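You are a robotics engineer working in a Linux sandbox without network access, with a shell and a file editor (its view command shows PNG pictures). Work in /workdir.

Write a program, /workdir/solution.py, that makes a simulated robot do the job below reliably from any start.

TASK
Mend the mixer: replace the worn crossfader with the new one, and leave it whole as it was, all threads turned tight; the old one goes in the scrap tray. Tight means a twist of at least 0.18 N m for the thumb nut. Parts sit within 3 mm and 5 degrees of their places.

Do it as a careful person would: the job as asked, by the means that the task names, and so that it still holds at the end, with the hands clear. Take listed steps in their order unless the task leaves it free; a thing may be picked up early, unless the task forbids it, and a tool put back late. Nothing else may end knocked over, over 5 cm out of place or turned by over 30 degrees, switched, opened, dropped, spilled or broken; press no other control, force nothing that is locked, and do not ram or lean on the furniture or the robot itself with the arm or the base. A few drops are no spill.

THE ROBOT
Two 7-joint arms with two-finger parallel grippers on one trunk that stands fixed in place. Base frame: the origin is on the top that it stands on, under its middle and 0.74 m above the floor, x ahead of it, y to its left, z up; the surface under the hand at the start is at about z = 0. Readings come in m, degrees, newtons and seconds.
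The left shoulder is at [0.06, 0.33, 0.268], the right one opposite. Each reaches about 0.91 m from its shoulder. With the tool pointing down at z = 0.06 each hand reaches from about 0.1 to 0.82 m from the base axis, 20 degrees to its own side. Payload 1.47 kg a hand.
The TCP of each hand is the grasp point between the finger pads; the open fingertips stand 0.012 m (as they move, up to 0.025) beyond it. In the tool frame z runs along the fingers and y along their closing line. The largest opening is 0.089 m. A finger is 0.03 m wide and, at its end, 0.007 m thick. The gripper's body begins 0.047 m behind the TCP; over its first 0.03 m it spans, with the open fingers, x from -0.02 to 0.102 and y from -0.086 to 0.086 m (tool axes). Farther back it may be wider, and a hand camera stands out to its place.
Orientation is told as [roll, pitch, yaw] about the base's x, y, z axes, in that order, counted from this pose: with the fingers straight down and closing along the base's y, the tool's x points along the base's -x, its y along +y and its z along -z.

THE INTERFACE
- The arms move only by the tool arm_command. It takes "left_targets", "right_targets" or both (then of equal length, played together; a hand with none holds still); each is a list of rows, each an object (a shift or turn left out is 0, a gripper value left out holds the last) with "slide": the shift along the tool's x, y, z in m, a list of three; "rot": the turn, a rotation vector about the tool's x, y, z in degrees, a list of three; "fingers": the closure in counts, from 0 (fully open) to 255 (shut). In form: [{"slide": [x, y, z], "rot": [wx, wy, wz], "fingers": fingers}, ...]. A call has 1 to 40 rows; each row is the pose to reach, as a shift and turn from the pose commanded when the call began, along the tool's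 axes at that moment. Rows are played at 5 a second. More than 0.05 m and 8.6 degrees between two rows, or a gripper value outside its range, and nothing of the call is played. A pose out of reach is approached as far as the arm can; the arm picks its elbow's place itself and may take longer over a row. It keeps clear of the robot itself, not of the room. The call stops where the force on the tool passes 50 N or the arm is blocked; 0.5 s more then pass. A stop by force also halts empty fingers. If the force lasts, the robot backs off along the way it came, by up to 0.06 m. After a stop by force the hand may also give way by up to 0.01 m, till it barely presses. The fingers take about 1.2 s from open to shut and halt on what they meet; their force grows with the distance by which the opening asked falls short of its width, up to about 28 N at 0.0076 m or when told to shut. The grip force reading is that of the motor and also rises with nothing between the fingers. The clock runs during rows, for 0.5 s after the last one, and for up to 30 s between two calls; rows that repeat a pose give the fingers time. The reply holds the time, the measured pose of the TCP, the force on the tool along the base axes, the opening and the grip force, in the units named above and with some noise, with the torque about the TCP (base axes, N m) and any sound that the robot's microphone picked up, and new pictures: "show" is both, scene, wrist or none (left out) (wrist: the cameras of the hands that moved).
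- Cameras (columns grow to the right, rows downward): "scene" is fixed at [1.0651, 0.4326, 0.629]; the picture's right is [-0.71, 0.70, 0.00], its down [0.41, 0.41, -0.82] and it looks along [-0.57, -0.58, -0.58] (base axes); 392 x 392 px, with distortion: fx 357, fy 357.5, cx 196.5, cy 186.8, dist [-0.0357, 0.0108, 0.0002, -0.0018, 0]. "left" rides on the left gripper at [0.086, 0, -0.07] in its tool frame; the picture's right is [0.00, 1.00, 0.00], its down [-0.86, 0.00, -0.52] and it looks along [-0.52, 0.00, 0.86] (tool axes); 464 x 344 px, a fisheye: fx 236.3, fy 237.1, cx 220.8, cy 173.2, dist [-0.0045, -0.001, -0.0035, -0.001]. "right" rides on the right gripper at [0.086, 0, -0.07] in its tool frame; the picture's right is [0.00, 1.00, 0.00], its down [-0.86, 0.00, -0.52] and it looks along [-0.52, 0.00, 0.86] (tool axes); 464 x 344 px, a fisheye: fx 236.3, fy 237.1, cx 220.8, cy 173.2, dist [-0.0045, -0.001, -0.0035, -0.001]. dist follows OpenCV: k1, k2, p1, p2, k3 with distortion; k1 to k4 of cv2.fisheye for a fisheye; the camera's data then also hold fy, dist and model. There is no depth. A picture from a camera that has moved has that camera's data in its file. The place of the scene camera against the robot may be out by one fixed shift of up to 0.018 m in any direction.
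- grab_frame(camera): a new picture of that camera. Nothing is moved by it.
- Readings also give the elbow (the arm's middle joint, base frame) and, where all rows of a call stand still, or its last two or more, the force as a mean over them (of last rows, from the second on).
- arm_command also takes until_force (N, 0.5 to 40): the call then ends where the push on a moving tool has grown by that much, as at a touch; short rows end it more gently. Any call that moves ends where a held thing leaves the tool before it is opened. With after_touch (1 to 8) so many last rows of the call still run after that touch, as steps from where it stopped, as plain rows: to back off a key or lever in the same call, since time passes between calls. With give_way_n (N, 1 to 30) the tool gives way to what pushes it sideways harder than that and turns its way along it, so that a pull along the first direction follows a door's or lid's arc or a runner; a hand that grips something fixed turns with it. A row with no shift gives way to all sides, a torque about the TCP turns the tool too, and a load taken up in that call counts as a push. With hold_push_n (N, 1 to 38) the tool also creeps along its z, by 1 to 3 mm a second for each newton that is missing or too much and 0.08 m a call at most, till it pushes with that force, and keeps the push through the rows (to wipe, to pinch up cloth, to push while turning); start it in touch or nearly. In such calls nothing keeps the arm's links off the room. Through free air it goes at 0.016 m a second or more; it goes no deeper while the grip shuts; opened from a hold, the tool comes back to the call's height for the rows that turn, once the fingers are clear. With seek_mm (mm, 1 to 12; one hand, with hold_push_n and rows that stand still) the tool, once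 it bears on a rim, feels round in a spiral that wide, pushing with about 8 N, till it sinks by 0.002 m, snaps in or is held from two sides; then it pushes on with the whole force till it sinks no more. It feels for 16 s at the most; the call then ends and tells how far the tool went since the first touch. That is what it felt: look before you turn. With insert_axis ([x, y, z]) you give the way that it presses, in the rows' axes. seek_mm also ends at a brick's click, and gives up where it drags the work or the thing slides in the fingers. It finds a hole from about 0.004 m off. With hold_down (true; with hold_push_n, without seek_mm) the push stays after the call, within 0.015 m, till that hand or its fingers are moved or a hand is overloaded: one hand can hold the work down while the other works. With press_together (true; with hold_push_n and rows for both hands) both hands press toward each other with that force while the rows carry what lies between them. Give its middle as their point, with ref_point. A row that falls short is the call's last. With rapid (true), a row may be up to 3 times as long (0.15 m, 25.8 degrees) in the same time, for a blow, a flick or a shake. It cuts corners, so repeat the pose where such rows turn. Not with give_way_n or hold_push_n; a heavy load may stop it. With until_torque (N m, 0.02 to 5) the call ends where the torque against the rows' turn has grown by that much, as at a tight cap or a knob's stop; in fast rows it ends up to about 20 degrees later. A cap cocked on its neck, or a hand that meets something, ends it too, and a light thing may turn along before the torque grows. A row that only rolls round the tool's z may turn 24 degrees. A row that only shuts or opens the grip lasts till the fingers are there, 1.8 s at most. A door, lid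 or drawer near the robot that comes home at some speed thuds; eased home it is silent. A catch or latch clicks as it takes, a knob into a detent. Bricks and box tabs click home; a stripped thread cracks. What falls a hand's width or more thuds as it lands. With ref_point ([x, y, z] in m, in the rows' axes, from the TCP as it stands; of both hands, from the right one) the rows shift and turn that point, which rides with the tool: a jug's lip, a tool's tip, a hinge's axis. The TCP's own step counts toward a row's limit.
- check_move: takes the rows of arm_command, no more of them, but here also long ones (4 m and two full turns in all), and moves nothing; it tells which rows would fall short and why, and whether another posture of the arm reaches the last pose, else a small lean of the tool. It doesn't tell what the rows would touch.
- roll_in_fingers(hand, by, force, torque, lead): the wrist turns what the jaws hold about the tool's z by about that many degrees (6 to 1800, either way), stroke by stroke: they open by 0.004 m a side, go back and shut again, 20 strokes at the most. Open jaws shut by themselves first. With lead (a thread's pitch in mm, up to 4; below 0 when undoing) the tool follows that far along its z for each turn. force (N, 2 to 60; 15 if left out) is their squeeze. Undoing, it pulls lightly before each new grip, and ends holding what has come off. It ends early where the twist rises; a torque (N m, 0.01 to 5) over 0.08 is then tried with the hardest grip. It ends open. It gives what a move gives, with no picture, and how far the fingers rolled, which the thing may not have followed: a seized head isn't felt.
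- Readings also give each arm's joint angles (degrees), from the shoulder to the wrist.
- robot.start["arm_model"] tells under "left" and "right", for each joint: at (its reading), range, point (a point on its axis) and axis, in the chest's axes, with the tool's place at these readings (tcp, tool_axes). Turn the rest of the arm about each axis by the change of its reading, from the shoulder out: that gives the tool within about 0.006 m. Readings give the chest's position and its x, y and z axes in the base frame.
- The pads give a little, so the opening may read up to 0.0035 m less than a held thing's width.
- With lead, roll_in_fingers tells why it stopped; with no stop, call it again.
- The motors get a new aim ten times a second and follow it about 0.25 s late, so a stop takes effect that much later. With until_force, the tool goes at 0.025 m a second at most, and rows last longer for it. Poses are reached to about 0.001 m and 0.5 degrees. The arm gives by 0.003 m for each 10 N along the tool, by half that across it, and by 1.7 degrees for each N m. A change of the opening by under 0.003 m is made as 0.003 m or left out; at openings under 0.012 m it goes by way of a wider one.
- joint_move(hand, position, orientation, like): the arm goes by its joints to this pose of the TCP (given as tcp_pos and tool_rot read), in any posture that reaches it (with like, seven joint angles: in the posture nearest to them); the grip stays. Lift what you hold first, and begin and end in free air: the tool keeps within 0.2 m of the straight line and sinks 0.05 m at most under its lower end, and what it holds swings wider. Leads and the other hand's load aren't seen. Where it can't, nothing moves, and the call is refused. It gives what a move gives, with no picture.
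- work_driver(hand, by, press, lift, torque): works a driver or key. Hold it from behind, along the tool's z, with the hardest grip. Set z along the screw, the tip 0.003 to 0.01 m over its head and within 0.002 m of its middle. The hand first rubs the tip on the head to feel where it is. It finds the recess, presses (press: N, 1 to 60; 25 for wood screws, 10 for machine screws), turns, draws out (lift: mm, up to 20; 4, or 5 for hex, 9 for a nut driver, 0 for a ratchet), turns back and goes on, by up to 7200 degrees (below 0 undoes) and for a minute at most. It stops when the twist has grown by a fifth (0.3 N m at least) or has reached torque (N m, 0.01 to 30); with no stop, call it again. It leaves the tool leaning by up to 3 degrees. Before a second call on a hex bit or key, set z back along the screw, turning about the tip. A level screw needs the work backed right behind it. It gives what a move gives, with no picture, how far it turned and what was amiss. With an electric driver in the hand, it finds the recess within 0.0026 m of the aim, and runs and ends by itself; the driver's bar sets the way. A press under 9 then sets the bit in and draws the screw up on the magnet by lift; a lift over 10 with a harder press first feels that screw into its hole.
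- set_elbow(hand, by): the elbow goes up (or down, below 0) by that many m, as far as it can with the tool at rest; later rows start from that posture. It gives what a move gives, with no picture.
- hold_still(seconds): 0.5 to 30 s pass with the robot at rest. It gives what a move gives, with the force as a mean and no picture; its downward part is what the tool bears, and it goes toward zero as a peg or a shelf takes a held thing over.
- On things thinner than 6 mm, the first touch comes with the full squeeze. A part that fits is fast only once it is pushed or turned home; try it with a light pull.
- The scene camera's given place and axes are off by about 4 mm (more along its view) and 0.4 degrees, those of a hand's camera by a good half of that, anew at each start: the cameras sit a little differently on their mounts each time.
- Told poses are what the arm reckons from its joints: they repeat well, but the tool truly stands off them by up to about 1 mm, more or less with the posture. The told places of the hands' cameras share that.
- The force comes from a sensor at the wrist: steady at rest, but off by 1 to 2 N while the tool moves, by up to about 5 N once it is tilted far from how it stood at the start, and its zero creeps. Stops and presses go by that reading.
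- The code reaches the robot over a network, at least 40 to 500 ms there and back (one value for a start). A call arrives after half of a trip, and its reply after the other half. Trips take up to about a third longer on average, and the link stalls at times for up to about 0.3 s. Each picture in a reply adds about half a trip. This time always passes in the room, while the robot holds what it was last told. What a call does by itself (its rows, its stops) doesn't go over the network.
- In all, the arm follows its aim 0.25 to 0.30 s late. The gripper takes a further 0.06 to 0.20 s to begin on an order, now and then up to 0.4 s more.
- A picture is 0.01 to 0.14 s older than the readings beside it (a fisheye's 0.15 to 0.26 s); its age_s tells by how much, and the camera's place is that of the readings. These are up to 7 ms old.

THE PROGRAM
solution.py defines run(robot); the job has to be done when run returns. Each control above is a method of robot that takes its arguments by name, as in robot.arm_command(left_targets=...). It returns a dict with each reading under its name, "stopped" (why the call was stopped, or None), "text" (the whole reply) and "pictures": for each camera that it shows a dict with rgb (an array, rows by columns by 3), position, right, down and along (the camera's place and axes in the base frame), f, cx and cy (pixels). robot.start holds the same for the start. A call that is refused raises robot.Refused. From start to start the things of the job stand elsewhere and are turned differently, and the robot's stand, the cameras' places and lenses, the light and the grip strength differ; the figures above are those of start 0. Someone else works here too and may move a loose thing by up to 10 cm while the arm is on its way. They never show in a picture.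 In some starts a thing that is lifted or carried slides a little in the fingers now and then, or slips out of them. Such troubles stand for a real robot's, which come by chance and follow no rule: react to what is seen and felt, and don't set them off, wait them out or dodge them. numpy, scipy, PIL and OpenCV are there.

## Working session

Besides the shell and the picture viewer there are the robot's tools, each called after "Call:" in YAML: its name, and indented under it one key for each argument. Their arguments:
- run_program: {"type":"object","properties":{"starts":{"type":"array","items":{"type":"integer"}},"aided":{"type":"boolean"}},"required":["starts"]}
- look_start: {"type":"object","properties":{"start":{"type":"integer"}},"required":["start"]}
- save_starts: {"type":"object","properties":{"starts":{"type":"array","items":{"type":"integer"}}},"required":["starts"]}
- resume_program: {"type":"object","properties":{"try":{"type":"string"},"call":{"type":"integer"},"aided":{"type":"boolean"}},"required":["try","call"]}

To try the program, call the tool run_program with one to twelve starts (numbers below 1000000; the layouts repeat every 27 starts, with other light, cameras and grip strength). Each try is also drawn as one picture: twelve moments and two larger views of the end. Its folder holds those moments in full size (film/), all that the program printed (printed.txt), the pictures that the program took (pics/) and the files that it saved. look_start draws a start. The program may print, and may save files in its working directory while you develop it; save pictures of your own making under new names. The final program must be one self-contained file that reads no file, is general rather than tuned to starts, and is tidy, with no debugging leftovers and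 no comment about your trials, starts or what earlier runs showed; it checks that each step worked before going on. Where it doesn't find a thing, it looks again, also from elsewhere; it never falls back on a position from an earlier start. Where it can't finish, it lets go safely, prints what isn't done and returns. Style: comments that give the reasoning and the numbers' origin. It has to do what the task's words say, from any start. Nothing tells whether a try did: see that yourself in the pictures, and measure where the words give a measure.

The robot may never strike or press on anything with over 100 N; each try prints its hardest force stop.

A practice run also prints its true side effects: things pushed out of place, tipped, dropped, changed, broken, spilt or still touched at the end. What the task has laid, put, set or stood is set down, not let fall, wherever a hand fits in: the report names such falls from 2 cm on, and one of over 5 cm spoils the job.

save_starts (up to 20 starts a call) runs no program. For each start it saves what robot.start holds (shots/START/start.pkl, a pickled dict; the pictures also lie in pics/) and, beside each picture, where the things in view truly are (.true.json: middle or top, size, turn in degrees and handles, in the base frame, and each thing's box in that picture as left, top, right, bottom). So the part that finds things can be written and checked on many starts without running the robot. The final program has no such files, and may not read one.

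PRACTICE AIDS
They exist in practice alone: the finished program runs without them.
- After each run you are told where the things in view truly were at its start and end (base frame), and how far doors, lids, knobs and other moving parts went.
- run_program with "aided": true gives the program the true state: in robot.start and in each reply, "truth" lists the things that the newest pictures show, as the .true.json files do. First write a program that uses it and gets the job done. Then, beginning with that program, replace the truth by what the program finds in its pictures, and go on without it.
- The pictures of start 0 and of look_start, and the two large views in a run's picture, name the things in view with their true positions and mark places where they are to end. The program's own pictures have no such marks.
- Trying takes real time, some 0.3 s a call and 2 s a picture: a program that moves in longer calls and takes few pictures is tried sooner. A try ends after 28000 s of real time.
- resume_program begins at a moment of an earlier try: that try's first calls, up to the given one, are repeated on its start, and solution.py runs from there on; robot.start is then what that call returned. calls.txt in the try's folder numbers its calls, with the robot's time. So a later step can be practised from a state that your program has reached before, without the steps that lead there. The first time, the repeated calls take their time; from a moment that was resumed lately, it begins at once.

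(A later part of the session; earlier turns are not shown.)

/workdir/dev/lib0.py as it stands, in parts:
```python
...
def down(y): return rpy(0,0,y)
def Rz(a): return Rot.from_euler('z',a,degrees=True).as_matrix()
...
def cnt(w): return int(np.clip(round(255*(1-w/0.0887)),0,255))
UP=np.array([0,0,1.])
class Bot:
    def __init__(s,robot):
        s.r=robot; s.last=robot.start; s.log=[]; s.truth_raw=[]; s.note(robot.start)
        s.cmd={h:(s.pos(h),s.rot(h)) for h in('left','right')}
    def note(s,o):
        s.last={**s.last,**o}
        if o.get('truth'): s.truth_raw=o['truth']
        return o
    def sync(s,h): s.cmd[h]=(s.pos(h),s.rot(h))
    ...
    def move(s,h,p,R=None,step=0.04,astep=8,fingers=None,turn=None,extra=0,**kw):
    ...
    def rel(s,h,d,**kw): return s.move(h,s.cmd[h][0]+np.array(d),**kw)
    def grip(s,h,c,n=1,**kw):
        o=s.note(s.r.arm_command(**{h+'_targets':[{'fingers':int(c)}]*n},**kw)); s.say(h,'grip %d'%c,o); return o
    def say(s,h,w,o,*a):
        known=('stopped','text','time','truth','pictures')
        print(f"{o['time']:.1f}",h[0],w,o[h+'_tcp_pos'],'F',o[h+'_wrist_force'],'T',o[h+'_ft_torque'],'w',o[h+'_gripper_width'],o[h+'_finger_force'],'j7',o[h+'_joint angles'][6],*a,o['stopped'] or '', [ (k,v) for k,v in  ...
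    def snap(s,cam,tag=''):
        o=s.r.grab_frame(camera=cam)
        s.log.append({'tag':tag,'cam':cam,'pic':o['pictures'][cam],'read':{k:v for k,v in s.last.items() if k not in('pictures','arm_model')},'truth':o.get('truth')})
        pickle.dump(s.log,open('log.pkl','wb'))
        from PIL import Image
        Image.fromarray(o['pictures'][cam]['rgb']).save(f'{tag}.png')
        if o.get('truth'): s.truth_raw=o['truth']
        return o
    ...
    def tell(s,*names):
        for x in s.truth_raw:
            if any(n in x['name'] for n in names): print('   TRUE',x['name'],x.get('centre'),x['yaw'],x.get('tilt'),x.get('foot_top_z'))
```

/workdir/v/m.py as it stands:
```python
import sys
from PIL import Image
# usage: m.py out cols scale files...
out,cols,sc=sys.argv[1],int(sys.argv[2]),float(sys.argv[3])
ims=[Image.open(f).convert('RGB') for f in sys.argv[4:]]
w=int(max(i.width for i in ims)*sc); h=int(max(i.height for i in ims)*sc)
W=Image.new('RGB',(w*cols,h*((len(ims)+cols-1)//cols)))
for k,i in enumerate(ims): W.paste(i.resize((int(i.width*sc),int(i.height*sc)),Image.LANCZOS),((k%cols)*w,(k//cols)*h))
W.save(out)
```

```bash
cd /workdir; grep -v '^\(left_\|right_\|chest\)' runs/005_start0/printed.txt | cut -c1-200 | sed 's/stopped in row.*asked.*got/TOUCH/' | head -75; P=runs/005_start0; python3 v/m.py v/a.png 3 1.15 $P/over.png $P/grip0.png $P/held0.png $P/put0.png $P/held1.png $P/put2.png $P/nocaps.png $P/nut.png $P/roll2.png
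```

```text
1.5 l move [0.5504, 0.2501, 0.3195] F [-0.2, -0.2, -0.1] T [0.04, -0.04, 0.01] w 0.0887 0.2 j7 -172.0 [ 0.4  0.1 -0.5] [0.  0.2 0. ]  [("left joints allow a turn about the tool's z of", [0.0, -350.0])
5.3 l move [0.6514, 0.1668, 0.2498] F [-0.2, 0.1, -0.1] T [-0.02, -0.03, 0.01] w 0.0887 0.2 j7 -53.8 [ 0.5 -0.  -0.2] [0.  0.1 0.1]  [("left joints allow a turn about the tool's z of", [130.0, -250.0]
9.1 l move [0.6508, 0.1667, 0.1597] F [-0.3, 0.1, 0.1] T [-0.01, -0.04, 0.02] w 0.03 0.0 j7 50.4 [-0.1 -0.1 -0.3] [-0.2  0.1 -0.1]  [("left joints allow a turn about the tool's z of", [240.0, -140.0])
11.1 l move [0.6504, 0.1674, 0.14] F [0.2, 0.1, 0.5] T [-0.01, 0.04, 0.01] w 0.036 0.0 j7 48.9 [-0.5  0.6  0. ] [-0.2  0.1 -0.2]  [("left joints allow a turn about the tool's z of", [240.0, -140.0])]
13.2 l move [0.6503, 0.1664, 0.1056] F [-0.1, -0.1, 0.4] T [0.01, -0.01, 0.01] w 0.036 0.1 j7 48.0 [-0.6 -0.4 -0.4] [-0.2  0.1 -0.2]  [("left joints allow a turn about the tool's z of", [250.0, -140.0
14.9 l grip 255 [0.6504, 0.1664, 0.1058] F [-0.1, -0.6, 0.3] T [0.07, -0.02, 0.06] w 0.014 27.9 j7 48.1  [("left joints allow a turn about the tool's z of", [250.0, -140.0])]
16.4 l move [0.6504, 0.1664, 0.1058] F [-0.8, -1.7, -3.5] T [0.0, -0.02, 0.07] w 0.014 27.6 j7 48.1 [-0.5 -0.4 -2.2] [-0.2  0.2 -0.2]  [("left joints allow a turn about the tool's z of", [250.0, -140.
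17.4 l move [0.6504, 0.1664, 0.1058] F [2.3, -1.8, -8.6] T [-0.02, -0.05, 0.06] w 0.014 28.0 j7 48.1 [-0.5 -0.4 -4.2] [-0.2  0.1 -0.1]  [("left joints allow a turn about the tool's z of", [250.0, -140
18.4 l move [0.6504, 0.1664, 0.1058] F [2.7, -2.5, -10.9] T [-0.05, -0.05, 0.07] w 0.014 28.1 j7 48.1 [-0.5 -0.4 -6.2] [-0.2  0.1 -0.1]  [("left joints allow a turn about the tool's z of", [250.0, -14
19.4 l move [0.6493, 0.1676, 0.1058] F [3.2, -1.1, -13.9] T [-0.07, -0.11, 0.12] w 0.014 28.3 j7 48.2 [-1.6  0.8 -8.2] [-0.1  0.3 -0. ]  [("left joints allow a turn about the tool's z of", [250.0, -14
20.4 l move [0.6487, 0.1676, 0.1068] F [0.7, -1.1, -15.4] T [-0.03, -0.04, 0.12] w 0.014 28.0 j7 48.4 [-2.2  0.8 -9.2] [-0.1  0.4  0.1]  [("left joints allow a turn about the tool's z of", [250.0, -14
21.4 l move [0.6511, 0.1665, 0.1185] F [0.1, -0.1, 0.0] T [0.01, 0.01, 0.0] w 0.014 27.9 j7 48.5 [ 0.2 -0.3  0.5] [-0.1 -0.  -0.2]  [("left joints allow a turn about the tool's z of", [250.0, -140.0])
22.4 l move [0.6507, 0.167, 0.1197] F [-0.1, 0.0, -0.1] T [-0.01, -0.01, 0.0] w 0.014 28.0 j7 48.5 [-0.2  0.2 -0.3] [-0.2  0.1 -0.2]  [("left joints allow a turn about the tool's z of", [250.0, -140.0
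23.4 l move [0.6506, 0.1666, 0.1223] F [-0.2, -0.1, -0.1] T [-0.01, -0.03, -0.01] w 0.014 28.0 j7 48.6 [-0.3 -0.2  0.3] [-0.2  0.1 -0.2]  [("left joints allow a turn about the tool's z of", [250.0, -1
24.4 l move [0.65, 0.1671, 0.1513] F [-0.3, -0.1, 0.1] T [0.01, -0.03, 0.0] w 0.014 28.0 j7 49.7 [-0.9  0.3 -0.7] [-0.2  0.1 -0.3]  [("left joints allow a turn about the tool's z of", [240.0, -140.0])
   TRUE scratch mixer [0.597, 0.095, 0.045] 145.0 0 [0.0, 0.09]
   TRUE channel fader cap [0.65, 0.089, 0.086] 145.0 0 [0.078, 0.095]
   TRUE channel fader cap [0.575, 0.142, 0.086] 145.0 0 [0.078, 0.095]
   TRUE crossfader cap [0.651, 0.167, 0.132] 144.0 1 [0.124, 0.141]
26.7 l move [0.6595, 0.3599, 0.1498] F [0.0, 0.2, 0.3] T [-0.02, 0.01, 0.01] w 0.014 27.7 j7 30.5 [-0.5 -0.1 -0.2] [-0.   0.1 -0. ]  [("left joints allow a turn about the tool's z of", [220.0, -160.0]
28.1 l move [0.66, 0.36, 0.0403] F [-0.2, -0.1, -0.1] T [0.01, -0.05, 0.01] w 0.014 27.5 j7 27.1 [0.  0.  0.3] [-0.1  0.1  0.1]  [("left joints allow a turn about the tool's z of", [250.0, -160.0])]
30.6 l move [0.6602, 0.3605, 0.0285] F [-0.3, 0.3, 0.7] T [-0.05, -0.01, 0.01] w 0.014 27.5 j7 26.8 [0.2 0.5 8.5] [-0.   0.1  0.1] stopped in row 8 (left hand): the force on the tool changed by as muc
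31.9 l grip 152 [0.6602, 0.3605, 0.0284] F [0.0, 0.0, 0.1] T [-0.01, 0.0, 0.02] w 0.0365 0.0 j7 26.8  [("left joints allow a turn about the tool's z of", [250.0, -160.0])]
33.1 l move [0.6596, 0.3598, 0.0687] F [0.1, 0.1, 0.1] T [-0.01, 0.02, 0.0] w 0.0365 0.0 j7 28.4 [-0.6 -0.7  0.2] [-0.1 -0.1 -0.1]  [("left joints allow a turn about the tool's z of", [250.0, -160.0])
   TRUE channel fader cap [0.65, 0.089, 0.086] 145.0 0 [0.078, 0.095]
   TRUE channel fader cap [0.575, 0.142, 0.086] 145.0 0 [0.078, 0.095]
   TRUE crossfader cap [0.66, 0.361, 0.009] 144.0 0 [0.0, 0.017]
35.0 l move [0.6588, 0.3595, 0.1498] F [0.1, -0.2, 0.1] T [0.03, 0.02, 0.01] w 0.0365 0.1 j7 31.9 [-1.2 -0.5 -0.2] [ 0.1 -0.1 -0.1]  [("left joints allow a turn about the tool's z of", [220.0, -160.0]
37.2 l move [0.649, 0.088, 0.1397] F [0.2, 0.1, 0.3] T [-0.01, 0.03, 0.0] w 0.0365 0.0 j7 58.8 [-1.5  0.  -0.3] [ 0.2 -0.  -0. ]  [("left joints allow a turn about the tool's z of", [250.0, -130.0])]
39.4 l move [0.6495, 0.0876, 0.1054] F [-0.3, 0.1, 0.3] T [-0.03, -0.04, 0.01] w 0.0365 0.0 j7 57.2 [-1.  -0.4 -0.6] [0. 0. 0.]  [("left joints allow a turn about the tool's z of", [260.0, -130.0])]
41.0 l grip 255 [0.6491, 0.0878, 0.1054] F [-2.2, 1.4, 0.7] T [-0.03, 0.05, 0.05] w 0.022 27.6 j7 57.3  [("left joints allow a turn about the tool's z of", [260.0, -130.0])]
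42.5 l move [0.6491, 0.0878, 0.1054] F [-1.8, 1.9, -2.9] T [-0.02, 0.01, 0.04] w 0.022 28.1 j7 57.3 [-1.4 -0.2 -2.6] [0.1 0.2 0.1]  [("left joints allow a turn about the tool's z of", [260.0, -130.0])
43.5 l move [0.6491, 0.0878, 0.1054] F [-0.7, 1.9, -8.3] T [0.0, -0.01, 0.04] w 0.022 28.2 j7 57.4 [-1.4 -0.2 -4.6] [0.1 0.2 0.1]  [("left joints allow a turn about the tool's z of", [260.0, -130.0])]
44.5 l move [0.6491, 0.0878, 0.1054] F [-0.1, 1.9, -14.3] T [0.01, -0.02, 0.05] w 0.022 27.4 j7 57.4 [-1.4 -0.2 -6.6] [0.1 0.2 0.1]  [("left joints allow a turn about the tool's z of", [260.0, -130.0]
46.3 l move [0.6484, 0.0877, 0.1121] F [0.3, 0.3, 0.1] T [0.01, -0.01, 0.01] w 0.022 27.5 j7 57.4 [-2.1 -0.3 -1.9] [ 0.1 -0.1 -0. ]  [("left joints allow a turn about the tool's z of", [260.0, -130.0]
48.1 l move [0.6492, 0.0872, 0.1152] F [-0.2, -0.1, 0.0] T [0.0, -0.03, 0.0] w 0.022 27.6 j7 57.6 [-1.3 -0.8 -0.8] [0. 0. 0.]  [("left joints allow a turn about the tool's z of", [260.0, -130.0])]
49.1 l move [0.6494, 0.0871, 0.1174] F [-0.2, 0.3, -0.1] T [-0.05, -0.02, 0.0] w 0.022 27.6 j7 57.7 [-1.1 -0.9 -0.6] [0. 0. 0.]  [("left joints allow a turn about the tool's z of", [260.0, -130.0])]
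50.3 l move [0.6494, 0.0869, 0.1201] F [0.2, 0.0, -0.1] T [-0.02, 0.04, -0.01] w 0.022 27.3 j7 57.7 [-1.1 -1.1  0.1] [0. 0. 0.]  [("left joints allow a turn about the tool's z of", [250.0, -130.0])]
51.3 l move [0.6488, 0.0871, 0.1219] F [0.0, 0.2, 0.0] T [-0.03, 0.01, 0.01] w 0.022 27.7 j7 57.8 [-1.7 -0.9 -0.1] [0. 0. 0.]  [("left joints allow a turn about the tool's z of", [250.0, -130.0])]
52.3 l move [0.6491, 0.087, 0.1508] F [-0.3, 0.0, 0.0] T [0.01, -0.05, 0.0] w 0.022 28.3 j7 58.8 [-1.4 -1.  -1.2] [ 0.1  0.1 -0.1]  [("left joints allow a turn about the tool's z of", [250.0, -120.0])
   TRUE scratch mixer [0.597, 0.095, 0.045] 145.0 0 [0.0, 0.09]
   TRUE channel fader cap [0.651, 0.088, 0.132] 144.0 0 [0.124, 0.141]
   TRUE channel fader cap [0.575, 0.142, 0.086] 145.0 0 [0.078, 0.095]
   TRUE crossfader cap [0.66, 0.361, 0.009] 144.0 0 [0.0, 0.017]
55.0 l move [0.6092, 0.3586, 0.1497] F [0.0, -0.3, -0.2] T [0.02, -0.01, 0.0] w 0.022 28.2 j7 31.2 [-0.8 -1.4 -0.3] [-0.1 -0.  -0.1]  [("left joints allow a turn about the tool's z of", [220.0, -160.0
56.4 l move [0.6089, 0.3601, 0.0395] F [-0.2, -0.1, -0.1] T [0.01, -0.03, 0.02] w 0.022 28.1 j7 25.1 [-1.1  0.1 -0.5] [0. 0. 0.]  [("left joints allow a turn about the tool's z of", [260.0, -160.0])]
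58.9 l move [0.6099, 0.36, 0.0277] F [-0.1, 0.2, 0.8] T [0.0, -0.02, 0.02] w 0.022 27.6 j7 24.6 [-0.1  0.   7.7] [0. 0. 0.] stopped in row 9 (left hand): the force on the tool changed by as much as wa
60.3 l grip 152 [0.6098, 0.3598, 0.0276] F [0.0, 0.0, 0.4] T [-0.01, 0.01, 0.02] w 0.0365 0.3 j7 24.6  [("left joints allow a turn about the tool's z of", [260.0, -160.0])]
61.3 l move [0.6088, 0.3592, 0.0673] F [-0.2, -0.2, 0.1] T [0.03, -0.04, 0.0] w 0.0365 0.0 j7 27.0 [-1.1 -0.8 -0.4] [ 0.   0.  -0.1]  [("left joints allow a turn about the tool's z of", [260.0, -160.0
   TRUE channel fader cap [0.611, 0.361, 0.009] 144.0 0 [0.0, 0.017]
   TRUE channel fader cap [0.575, 0.142, 0.086] 145.0 0 [0.078, 0.095]
   TRUE crossfader cap [0.66, 0.361, 0.009] 144.0 0 [0.0, 0.017]
63.1 l move [0.6089, 0.3595, 0.1496] F [-0.3, -0.2, -0.2] T [0.02, -0.05, 0.0] w 0.0365 0.0 j7 31.3 [-1.1 -0.5 -0.4] [ 0.  -0.1  0. ]  [("left joints allow a turn about the tool's z of", [220.0, -160.
65.2 l move [0.5748, 0.1414, 0.1396] F [-0.5, 0.3, 0.2] T [-0.05, -0.07, 0.0] w 0.0365 0.2 j7 55.3 [-1.3 -0.7 -0.4] [ 0.1  0.  -0. ]  [("left joints allow a turn about the tool's z of", [250.0, -140.0
67.4 l move [0.5749, 0.1421, 0.1055] F [-0.2, 0.1, 0.2] T [-0.02, -0.03, 0.01] w 0.0365 0.0 j7 53.4 [-1.2  0.  -0.5] [0. 0. 0.]  [("left joints allow a turn about the tool's z of", [250.0, -140.0])]
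69.0 l grip 255 [0.5748, 0.1423, 0.1055] F [-0.6, 0.2, 0.4] T [0.0, -0.01, 0.07] w 0.022 27.4 j7 53.5  [("left joints allow a turn about the tool's z of", [250.0, -140.0])]
70.5 l move [0.5748, 0.1422, 0.1055] F [-1.4, 1.5, -3.7] T [0.01, -0.06, 0.06] w 0.022 27.7 j7 53.6 [-1.3  0.1 -2.5] [0.1 0.1 0.1]  [("left joints allow a turn about the tool's z of", [250.0, -140.0])
71.5 l move [0.5748, 0.1422, 0.1055] F [-0.4, 2.0, -9.6] T [0.02, -0.06, 0.06] w 0.022 27.8 j7 53.6 [-1.3  0.1 -4.5] [0.1 0.1 0.1]  [("left joints allow a turn about the tool's z of", [250.0, -140.0])
72.6 l move [0.5748, 0.1422, 0.1055] F [0.8, 1.8, -15.6] T [0.03, -0.07, 0.07] w 0.022 27.6 j7 53.6 [-1.3  0.1 -6.5] [0.1 0.1 0.1]  [("left joints allow a turn about the tool's z of", [250.0, -140.0])
73.5 l move [0.5741, 0.1415, 0.1063] F [0.6, -0.2, -18.1] T [0.06, -0.03, 0.07] w 0.022 27.9 j7 53.8 [-2.  -0.6 -7.7] [0.2 0.2 0.1]  [("left joints allow a turn about the tool's z of", [250.0, -140.0]
75.4 l move [0.5745, 0.1417, 0.115] F [-0.1, 0.0, 0.1] T [0.0, -0.01, 0.0] w 0.022 27.9 j7 54.0 [-1.6 -0.4 -1. ] [0. 0. 0.]  [("left joints allow a turn about the tool's z of", [250.0, -140.0]), ('hea
77.2 l move [0.5751, 0.1412, 0.1179] F [0.1, 0.0, -0.1] T [0.0, 0.0, 0.01] w 0.022 27.7 j7 54.3 [-1.  -0.9 -0.1] [0. 0. 0.]  [("left joints allow a turn about the tool's z of", [250.0, -140.0])]
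78.2 l move [0.575, 0.1413, 0.1197] F [-0.2, 0.1, 0.0] T [-0.01, -0.03, 0.0] w 0.022 27.4 j7 54.4 [-1.1 -0.8 -0.3] [0. 0. 0.]  [("left joints allow a turn about the tool's z of", [250.0, -140.0])]
79.2 l move [0.5749, 0.1411, 0.1219] F [0.0, -0.1, -0.1] T [0.03, 0.0, 0.0] w 0.022 27.7 j7 54.5 [-1.2 -1.  -0.1] [0. 0. 0.]  [("left joints allow a turn about the tool's z of", [250.0, -140.0])]
80.2 l move [0.575, 0.1412, 0.152] F [0.0, 0.2, 0.3] T [-0.05, -0.01, 0.01] w 0.022 28.2 j7 55.4 [-1.1 -0.9  0. ] [ 0.   0.  -0.1]  [("left joints allow a turn about the tool's z of", [250.0, -140.0])
   TRUE scratch mixer [0.597, 0.094, 0.045] 145.0 0 [0.0, 0.09]
   TRUE channel fader cap [0.611, 0.361, 0.009] 144.0 0 [0.0, 0.017]
   TRUE channel fader cap [0.576, 0.142, 0.132] 145.0 0 [0.124, 0.141]
   TRUE crossfader cap [0.66, 0.361, 0.009] 144.0 0 [0.0, 0.017]
82.7 l move [0.559, 0.3583, 0.1495] F [-0.3, -0.3, 0.0] T [0.02, -0.04, 0.02] w 0.022 28.0 j7 34.1 [-1.  -1.7 -0.5] [ 0.   0.  -0.1]  [("left joints allow a turn about the tool's z of", [220.0, -160.0
84.1 l move [0.5588, 0.3604, 0.0395] F [0.0, 0.1, 0.5] T [-0.02, -0.01, 0.02] w 0.022 27.4 j7 24.4 [-1.2  0.4 -0.5] [0. 0. 0.]  [("left joints allow a turn about the tool's z of", [260.0, -170.0])]
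86.5 l move [0.5596, 0.3599, 0.0278] F [-0.3, 0.2, 0.8] T [-0.01, -0.07, 0.01] w 0.022 27.6 j7 23.6 [-0.4 -0.1  7.8] [0. 0. 0.] stopped in row 8 (left hand): the force on the tool changed by as much a
87.9 l grip 152 [0.5596, 0.3598, 0.0278] F [-0.3, 0.2, 0.4] T [-0.03, -0.06, 0.01] w 0.0352 0.1 j7 23.6  [("left joints allow a turn about the tool's z of", [260.0, -170.0])]
88.9 l move [0.5587, 0.3597, 0.0682] F [0.2, 0.4, 0.1] T [-0.04, 0.02, 0.01] w 0.0352 0.0 j7 27.2 [-0.9 -0.2  0.4] [-0.1 -0.1  0. ]  [("left joints allow a turn about the tool's z of", [220.0, -170.0]
   TRUE channel fader cap [0.611, 0.361, 0.009] 144.0 0 [0.0, 0.017]
```

View /workdir/v/a.png

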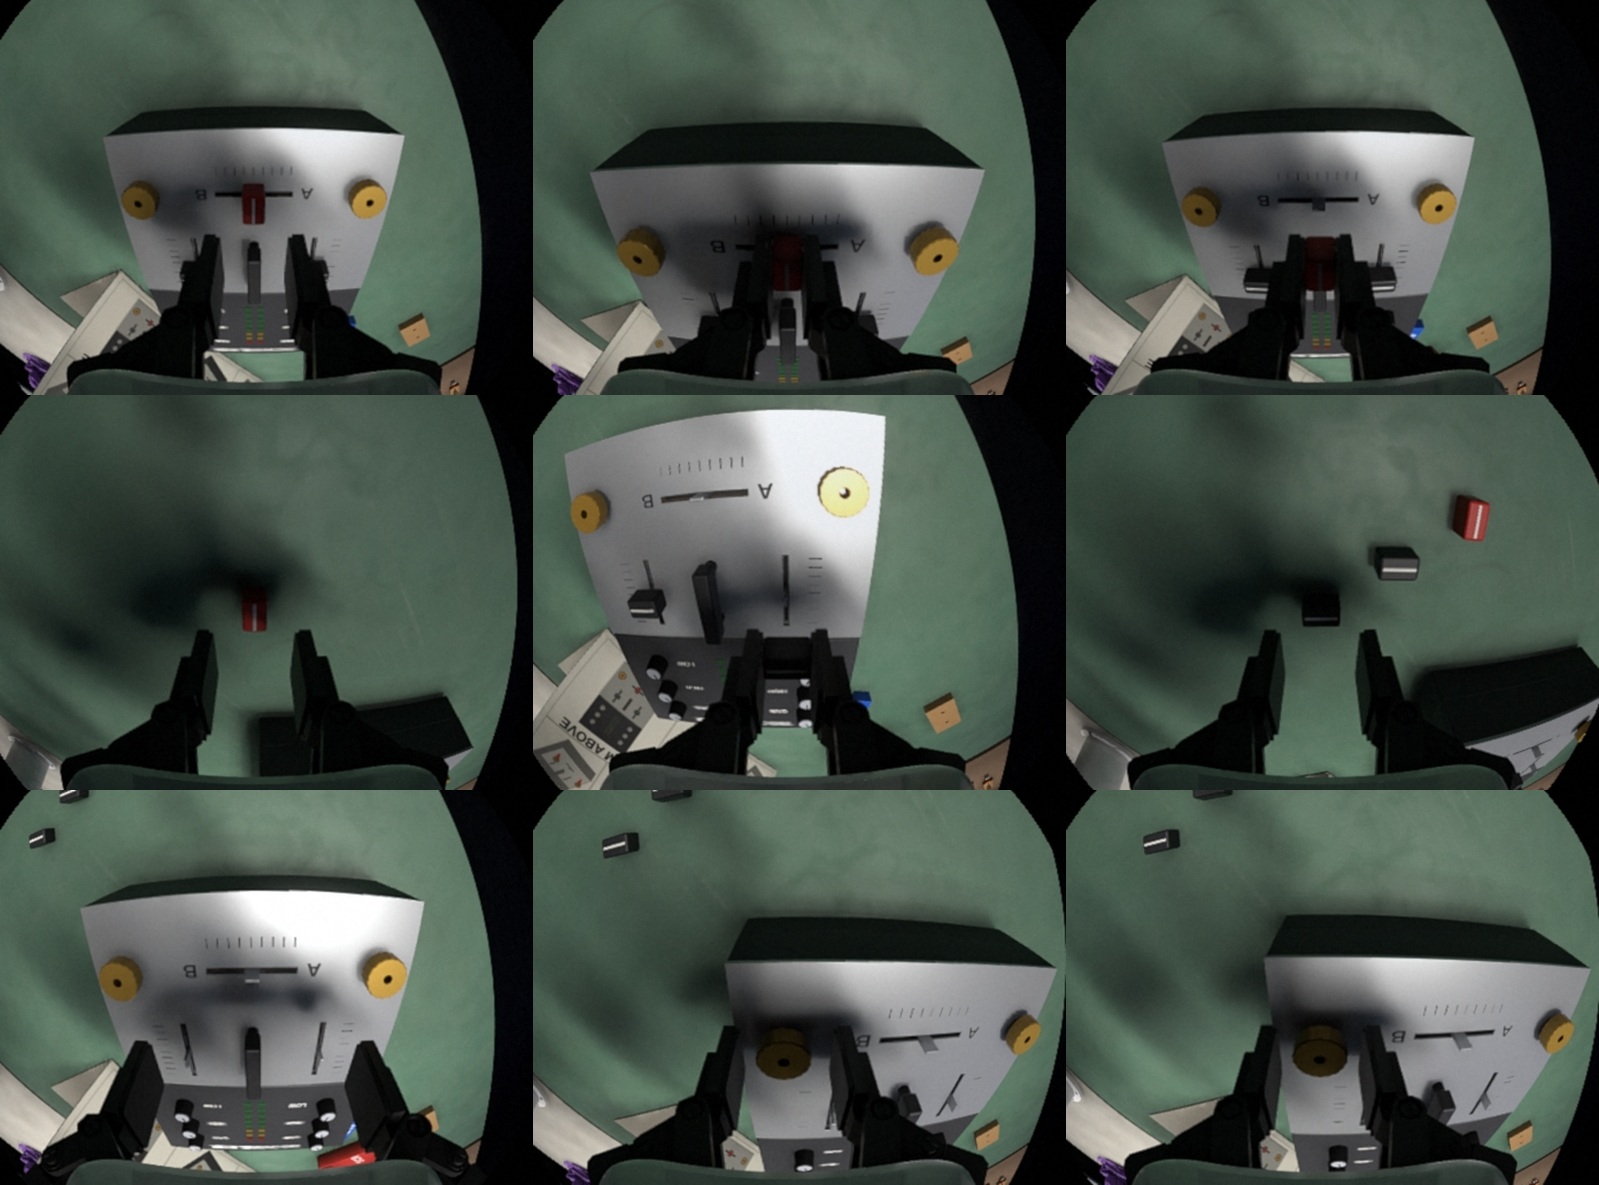

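```bash
cd /workdir; python3 - <<'E'
s=open('dev/lib0.py').read()
a=s.index("    def say("); b=s.index("    def snap(")
s=s[:a]+'''    def say(s,h,w,o,*a):
        known=('stopped','text','time','truth','pictures')
        ex=[ (k,v) for k,v in o.items() if k not in known and not k.startswith(('left','right','chest'))]
        st=(o['stopped'] or '').split(';')[0].replace('the force on the tool changed by as much as was asked','TOUCH')
        f=lambda v,k=1,n=1:'('+' '.join(f'{x*k:.{n}f}' for x in v)+')'
        P(f"{o['time']:.0f}",h[0],w,f(o[h+'_tcp_pos'],1000),'F'+f(o[h+'_wrist_force']),'T'+f(o[h+'_ft_torque'],1,2),'w%.1f'%(o[h+'_gripper_width']*1000),'j7 %.0f'%o[h+'_joint angles'][6],*[f(x) for x in a],st,ex or '')
'''+s[b:]
s=s.replace("print('   TRUE'","P('   TRUE'").replace("class Bot:","def P(*a):\n    print(*a,file=open('log.txt','a'))\nclass Bot:")
open('dev/lib0.py','w').write(s)
E
cat > dev/e3.py <<'E'
def spin(b,h,deg,dz,close,opened):
    """One stroke: shut, roll, then open."""
    n=int(np.ceil(abs(deg)/23.9))
    p,R=b.cmd[h]
    rows=[]
    for k in range(1,n+1):
        rows.append({'slide':(R.T@UP*dz*k/n).tolist(),'rot':[0,0,-deg*k/n]})
    o=b.note(b.r.arm_command(**{h+'_targets':rows}))
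    if o['stopped']: b.sync(h)
    else: b.cmd[h]=(p+UP*dz,Rz(deg)@R)
    b.say(h,'spin %d'%deg,o)
    return o
def run(robot):
    b=Bot(robot); h='left'
    psi=145; C=np.array([0.597,0.094,0]); M=lambda x,y,z: C+Rz(psi)@[x,y,z]
    b.move(h,[0.588,0.213,0.1075],down(234))
    for nut,p in enumerate([None,M(-0.076,-0.092,0.105)]):
        if p is not None:
            b.move(h,p+UP*0.04,down(234),fingers=cnt(0.04)); b.move(h,p,step=0.01,until_force=5)
        spin(b,h,-190,0,0,0)
        for k in range(14):
            b.grip(h,255)
            spin(b,h,270,0.0005,0,0)
            b.rel(h,[0,0,0.002])
            if b.last[h+'_wrist_force'][2]>-1.5:
                b.rel(h,[0,0,0.002])
                if b.last[h+'_wrist_force'][2]>-2.5: break
                b.rel(h,[0,0,-0.002])
            b.rel(h,[0,0,-0.002])
            b.grip(h,cnt(0.036))
            spin(b,h,-270,0,0,0)
        b.snap(h,f'off{nut}'); b.tell('nut','mixer')
        b.rel(h,[0,0,0.03]); b.move(h,b.cmd[h][0],down(234)); b.snap(h,f'held{nut}'); b.tell('nut')
        Q=np.array([0.66-0.06*nut,0.42,0.15])
        b.move(h,Q); b.move(h,[Q[0],Q[1],0.04])
        b.move(h,[Q[0],Q[1],0.02],step=0.002,until_force=3)
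        b.grip(h,cnt(0.04)); b.rel(h,[0,0,0.04]); b.snap(h,f'put{nut}'); b.tell('nut')
        b.move(h,Q)
    b.move(h,M(0,-0.06,0.15),fingers=0); b.snap(h,'nonuts')
E
cat dev/lib0.py dev/e3.py > solution.py; tail -3 runs/005_start0/calls.txt
```

```text
76 173.2 s grab_frame
77 211.2 s roll_in_fingers
78 211.4 s grab_frame
```

Call:
resume_program:
  try: "005_start0"
  call: 78
  aided: true

```text
start 0: the program ran to its end; ended at 408 s after 109 calls; force stops 0; side effects: none; picture: runs/006_start0/film.png
truly, at the start (base frame, m): scratch mixer middle [0.598, 0.094, 0.045], turned 144.0 degrees; fader plate middle [0.634, 0.144, 0.085], turned 144.0 degrees; new crossfader middle [0.584, -0.149, 0.009], turned -137.0 degrees; thumb nut middle [0.713, 0.124, 0.082], turned 144.0 degrees; thumb nut middle [0.59, 0.213, 0.082], turned 144.0 degrees; channel fader cap middle [0.65, 0.088, 0.086], turned 144.0 degrees; channel fader cap middle [0.576, 0.142, 0.086], turned 144.0 degrees; crossfader cap middle [0.651, 0.167, 0.086], turned 144.0 degrees; scrap top [0.55, -0.31, 0.004], turned 90.0 degrees; leaflet middle [0.294, -0.051, 0.133], turned 83.0 degrees; scrap tray middle [0.55, -0.31, 0.015], turned 90.0 degrees
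truly, at the end (base frame, m): scratch mixer middle [0.597, 0.094, 0.045], turned 145.0 degrees; fader plate middle [0.633, 0.145, 0.085], turned 145.0 degrees; new crossfader middle [0.584, -0.149, 0.009], turned -137.0 degrees; thumb nut middle [0.6, 0.42, 0.008], turned -22.0 degrees; thumb nut middle [0.66, 0.42, 0.008], turned -23.0 degrees; channel fader cap middle [0.611, 0.361, 0.009], turned 144.0 degrees; channel fader cap middle [0.56, 0.36, 0.009], turned 145.0 degrees; crossfader cap middle [0.66, 0.361, 0.009], turned 144.0 degrees; worn crossfader middle [0.649, 0.168, 0.063], turned 145.0 degrees; scrap top [0.55, -0.31, 0.004], turned 90.0 degrees; leaflet middle [0.294, -0.051, 0.133], turned 83.0 degrees; scrap tray middle [0.55, -0.31, 0.015], turned 90.0 degrees
```

```bash
cd /workdir; P=runs/006_start0; grep -v 'grip 15\|spin -' $P/log.txt | cut -c1-170 | awk 'NR<=32 || /spin|TRUE|heard|TOUCH/' | head -70;  python3 v/m.py v/a.png 3 1.15 $P/off0.png $P/held0.png $P/put0.png $P/held1.png $P/put1.png $P/nonuts.png
```

```text
212 l move (587.9 213.5 107.8) F(-0.2 -0.1 0.3) T(0.03 -0.04 0.02) w38.5 j7 61 (-0.1 0.5 0.3) (0.1 -0.2 0.3)  
217 l grip 255 (587.4 213.2 107.5) F(-0.8 0.6 0.4) T(0.04 0.04 0.00) w25.3 j7 -119  
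220 l spin 270 (587.4 213.7 108.0) F(-2.4 1.5 1.4) T(0.05 0.03 -0.01) w25.3 j7 137  
221 l move (587.4 213.6 108.0) F(-1.1 1.7 -3.5) T(0.04 -0.01 0.04) w25.3 j7 137 (-0.6 0.6 -2.0) (0.0 0.0 0.3)  
222 l move (587.4 213.6 108.0) F(-4.0 2.3 0.5) T(0.10 0.01 0.02) w25.3 j7 137 (-0.6 0.6 0.0) (0.0 0.0 0.2)  
229 l grip 255 (587.8 213.5 107.6) F(-1.2 0.9 0.3) T(0.05 0.01 0.00) w25.3 j7 -118  
232 l spin 270 (587.8 213.2 108.2) F(-0.3 0.6 0.3) T(-0.02 0.00 0.00) w24.8 j7 137  
233 l move (587.7 213.2 108.2) F(2.0 0.0 -4.6) T(-0.05 -0.04 0.00) w24.8 j7 137 (-0.3 0.2 -2.3) (-0.1 -0.1 0.1)  
234 l move (587.8 213.2 108.2) F(-0.6 0.3 0.1) T(-0.02 0.04 -0.01) w24.8 j7 137 (-0.2 0.2 -0.3) (-0.1 -0.1 0.1)  
240 l grip 255 (587.6 213.2 108.8) F(-1.9 1.6 0.8) T(0.02 0.05 -0.02) w24.8 j7 -119  
243 l spin 270 (587.7 213.4 109.4) F(-2.5 1.1 1.1) T(0.08 0.07 -0.02) w24.8 j7 137  
244 l move (587.7 213.4 109.4) F(-0.8 1.3 -3.6) T(0.11 0.06 0.05) w24.8 j7 137 (-0.3 0.4 -1.6) (0.1 -0.1 0.2)  
245 l move (587.7 213.4 109.4) F(-4.1 2.3 0.1) T(0.14 0.04 0.02) w24.8 j7 137 (-0.3 0.4 0.4) (0.1 -0.1 0.1)  
252 l grip 255 (587.8 213.3 108.5) F(-2.1 2.1 1.0) T(-0.04 0.04 -0.01) w24.8 j7 -118  
256 l spin 270 (587.9 213.2 109.2) F(-0.7 0.6 -0.2) T(-0.02 0.01 0.00) w24.8 j7 138  
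257 l move (587.9 213.3 109.2) F(1.7 0.0 -4.6) T(-0.04 -0.03 0.03) w24.8 j7 138 (-0.1 0.3 -2.3) (-0.0 -0.1 0.3)  
258 l move (587.9 213.3 109.2) F(0.0 0.2 0.0) T(-0.03 -0.04 0.02) w24.8 j7 138 (-0.1 0.3 -0.3) (-0.0 -0.1 0.3)  
265 l grip 255 (587.7 213.3 109.7) F(-1.1 0.7 0.4) T(0.01 -0.03 0.00) w24.8 j7 -119  
268 l spin 270 (587.9 213.6 110.4) F(-0.6 -0.2 -0.1) T(0.03 -0.05 0.02) w24.8 j7 137  
269 l move (587.9 213.3 112.0) F(-0.2 0.1 -0.5) T(0.02 -0.04 0.01) w24.8 j7 137 (-0.1 0.3 0.0) (-0.1 -0.1 0.2)  
270 l move (587.9 213.2 114.3) F(0.1 0.2 -0.5) T(-0.01 0.01 0.00) w24.8 j7 137 (-0.1 0.2 0.3) (-0.1 -0.2 0.2)  
   TRUE scratch mixer [0.597, 0.094, 0.045] 145.0 0 [0.0, 0.09]
   TRUE thumb nut [0.712, 0.126, 0.082] 145.0 0 [0.075, 0.09]
   TRUE thumb nut [0.588, 0.213, 0.091] 57.0 0 [0.084, 0.099]
272 l move (587.8 212.8 144.5) F(-0.1 0.2 -0.4) T(-0.02 -0.03 0.01) w24.8 j7 138 (-0.2 -0.2 0.5) (-0.1 -0.2 0.2)  
275 l move (587.9 212.9 143.9) F(-0.1 -0.1 0.1) T(0.03 -0.02 0.01) w24.8 j7 62 (-0.1 -0.1 -0.1) (-0.1 -0.1 0.2)  
   TRUE thumb nut [0.712, 0.126, 0.082] 145.0 0 [0.075, 0.09]
   TRUE thumb nut [0.588, 0.214, 0.121] -23.0 0 [0.113, 0.129]
277 l move (659.5 420.1 150.1) F(0.2 -0.3 -0.4) T(0.04 0.02 0.01) w24.8 j7 38 (-0.5 0.1 0.1) (-0.1 -0.0 0.1)  
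279 l move (659.6 420.4 40.6) F(0.1 0.2 -0.2) T(-0.02 0.02 0.01) w24.8 j7 36 (-0.4 0.4 0.6) (-0.0 -0.2 0.2)  
281 l move (659.7 420.0 30.4) F(0.3 0.1 0.5) T(0.01 -0.01 0.02) w24.8 j7 36 (-0.3 0.0 10.4) (-0.1 -0.1 0.2) stopped in row 7 (left hand): TOUCH [('stopped in row 7 (left 
282 l grip 140 (659.7 420.0 30.3) F(-0.1 0.0 0.0) T(0.01 -0.02 0.02) w40.0 j7 36  
   TRUE thumb nut [0.712, 0.126, 0.082] 145.0 0 [0.075, 0.09]
   TRUE thumb nut [0.66, 0.42, 0.008] -23.0 0 [0.0, 0.015]
297 l spin 270 (711.8 125.7 105.9) F(0.0 0.3 0.2) T(-0.04 -0.01 0.03) w25.3 j7 142  
308 l spin 270 (712.1 125.4 105.7) F(3.1 -1.3 -0.1) T(-0.03 -0.07 -0.02) w24.8 j7 142  
320 l spin 270 (711.7 125.8 106.7) F(-0.4 0.1 0.3) T(-0.04 -0.04 0.00) w24.8 j7 142  
332 l spin 270 (712.0 125.4 107.5) F(2.4 -1.6 0.0) T(-0.01 -0.06 -0.02) w24.8 j7 142  
343 l spin 270 (712.0 125.5 108.2) F(0.5 -0.4 0.2) T(0.06 0.03 0.01) w24.8 j7 142  
354 l spin 270 (712.1 125.2 108.0) F(2.3 -2.4 0.3) T(-0.05 -0.03 -0.01) w24.8 j7 142  
366 l spin 270 (711.6 125.9 108.4) F(-0.7 -0.2 0.4) T(0.04 0.03 0.00) w24.8 j7 142  
377 l spin 270 (711.9 125.6 109.2) F(0.0 0.1 0.2) T(0.02 0.00 -0.02) w24.8 j7 142  
388 l spin 270 (711.6 125.6 109.2) F(-0.4 0.1 0.1) T(-0.01 -0.05 0.00) w24.8 j7 142  
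   TRUE scratch mixer [0.597, 0.094, 0.045] 145.0 0 [0.0, 0.09]
   TRUE thumb nut [0.712, 0.126, 0.091] 58.0 0 [0.084, 0.099]
   TRUE thumb nut [0.66, 0.42, 0.008] -23.0 0 [0.0, 0.015]
   TRUE thumb nut [0.712, 0.126, 0.121] -22.0 0 [0.114, 0.129]
   TRUE thumb nut [0.66, 0.42, 0.008] -23.0 0 [0.0, 0.015]
401 l move (599.9 419.7 29.5) F(0.3 0.2 0.6) T(0.02 0.01 0.01) w24.8 j7 35 (-0.1 -0.3 9.5) (-0.0 0.1 0.2) stopped in row 7 (left hand): TOUCH [('stopped in row 7 (left ha
   TRUE thumb nut [0.6, 0.42, 0.008] -22.0 0 [0.0, 0.015]
   TRUE thumb nut [0.66, 0.42, 0.008] -23.0 0 [0.0, 0.015]
```

View /workdir/v/a.png

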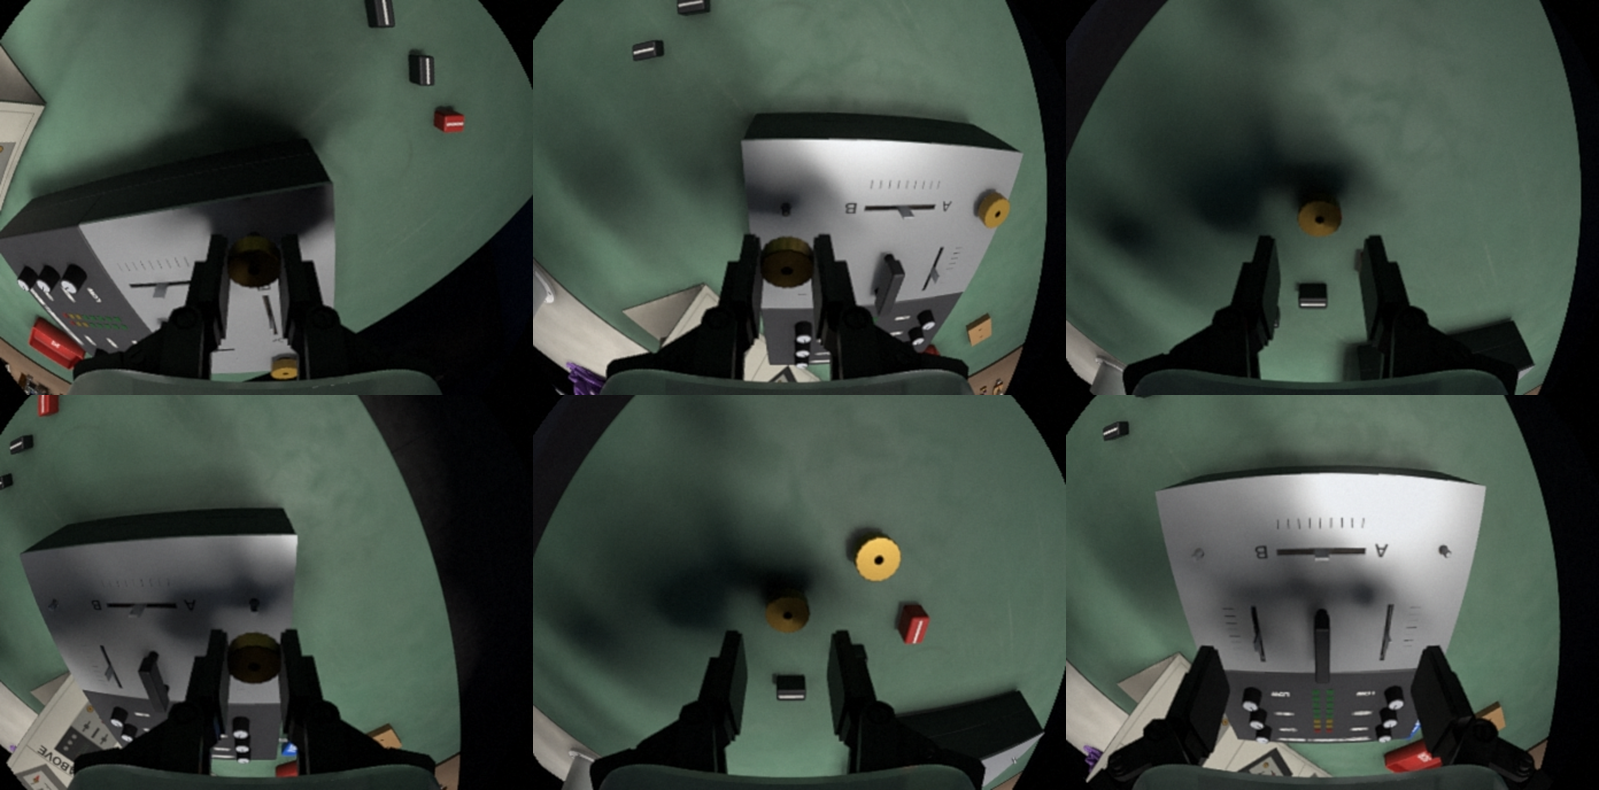

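```bash
cd /workdir; cat > dev/vis0.py <<'E'
import numpy as np, cv2, pickle
from scipy.spatial.transform import Rotation as Rot
def Rz(a): return Rot.from_euler('z',a,degrees=True).as_matrix()
def axes(p): 
    A=np.array([p['right'],p['down'],p['along']],float); U,_,V=np.linalg.svd(A); return U@V
def project(p,X):
    q=(np.asarray(X,float)-p['position'])@axes(p).T
    d=p['dist']
    if p['model']=='fisheye':
        r=np.hypot(q[...,0],q[...,1])+1e-12; t=np.arctan2(r,q[...,2]); t2=t*t
        s=t*(1+t2*(d[0]+t2*(d[1]+t2*(d[2]+t2*d[3]))))/r
        x,y=q[...,0]*s,q[...,1]*s
    else:
        a,b=q[...,0]/q[...,2],q[...,1]/q[...,2]; r2=a*a+b*b; k=1+r2*(d[0]+r2*(d[1]+r2*d[4]))
        x=a*k+2*d[2]*a*b+d[3]*(r2+2*a*a); y=b*k+d[2]*(r2+2*b*b)+2*d[3]*a*b
    return np.stack([x*p['f']+p['cx'],y*p['fy']+p['cy']],-1)
def ray(p,uv):
    K=np.array([[p['f'],0,p['cx']],[0,p['fy'],p['cy']],[0,0,1]]); uv=np.asarray(uv,float).reshape(-1,1,2)
    n=(cv2.fisheye.undistortPoints(uv,K,np.array(p['dist'])) if p['model']=='fisheye' else cv2.undistortPoints(uv,K,np.array(p['dist']))).reshape(-1,2)
    d=np.c_[n,np.ones(len(n))]@axes(p); return d/np.linalg.norm(d,axis=1)[:,None]
def ortho(p,C,psi,z,xr,yr,res,grid=0.01,gain=1.0):
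    xs=np.arange(xr[0],xr[1],res); ys=np.arange(yr[1],yr[0],-res)
    X,Y=np.meshgrid(xs,ys); W=np.stack([X,Y,np.full_like(X,z)],-1)@Rz(psi).T+[C[0],C[1],0]
    uv=project(p,W).astype(np.float32)
    im=cv2.remap(p['rgb'],uv[...,0],uv[...,1],cv2.INTER_CUBIC)
    im=(255*(im/255.)**(1/gain)).astype(np.uint8)
    if grid:
        for gx in np.arange(np.ceil(xr[0]/grid),xr[1]/grid):
            for gy in np.arange(np.ceil(yr[0]/grid),yr[1]/grid):
                u,v=int(round((gx*grid-xr[0])/res)),int(round((yr[1]-gy*grid)/res))
                cv2.circle(im,(u,v),2 if gx%5==0 and gy%5==0 else 1,(0,255,255) if gx%5==0 and gy%5==0 else (255,0,255),-1)
    return im
def logs(run): return {e['tag']:e for e in pickle.load(open(f'/workdir/runs/{run}/log.pkl','rb'))}
def save(ims,out,cols=2):
    h=max(i.shape[0] for i in ims); w=max(i.shape[1] for i in ims)
    W=np.zeros((h*((len(ims)+cols-1)//cols),w*cols,3),np.uint8)
    for k,i in enumerate(ims):
        if i.ndim==2: i=np.dstack([i]*3)
        W[(k//cols)*h:(k//cols)*h+i.shape[0],(k%cols)*w:(k%cols)*w+i.shape[1]]=i
    cv2.imwrite(out,W[...,::-1])
E
cat > v/t.py <<'E'
import sys; sys.path.insert(0,'/workdir/dev')
from vis0 import *
L=logs('004_start0'); L6=logs('006_start0')
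a=[ortho(L['hi']['pic'],(.598,.094),144,.075,(-.115,.115),(-.145,.145),.0004),
ortho(L['low90']['pic'],(.598,.094),144,.099,(-.115,.115),(-.145,.145),.0004),
ortho(L6['nonuts']['pic'],(.597,.0945),145,.075,(-.115,.115),(-.145,.145),.0004)]
save(a,'v/a.png',3)
E
python3 v/t.py
```

```text
(no output)
```

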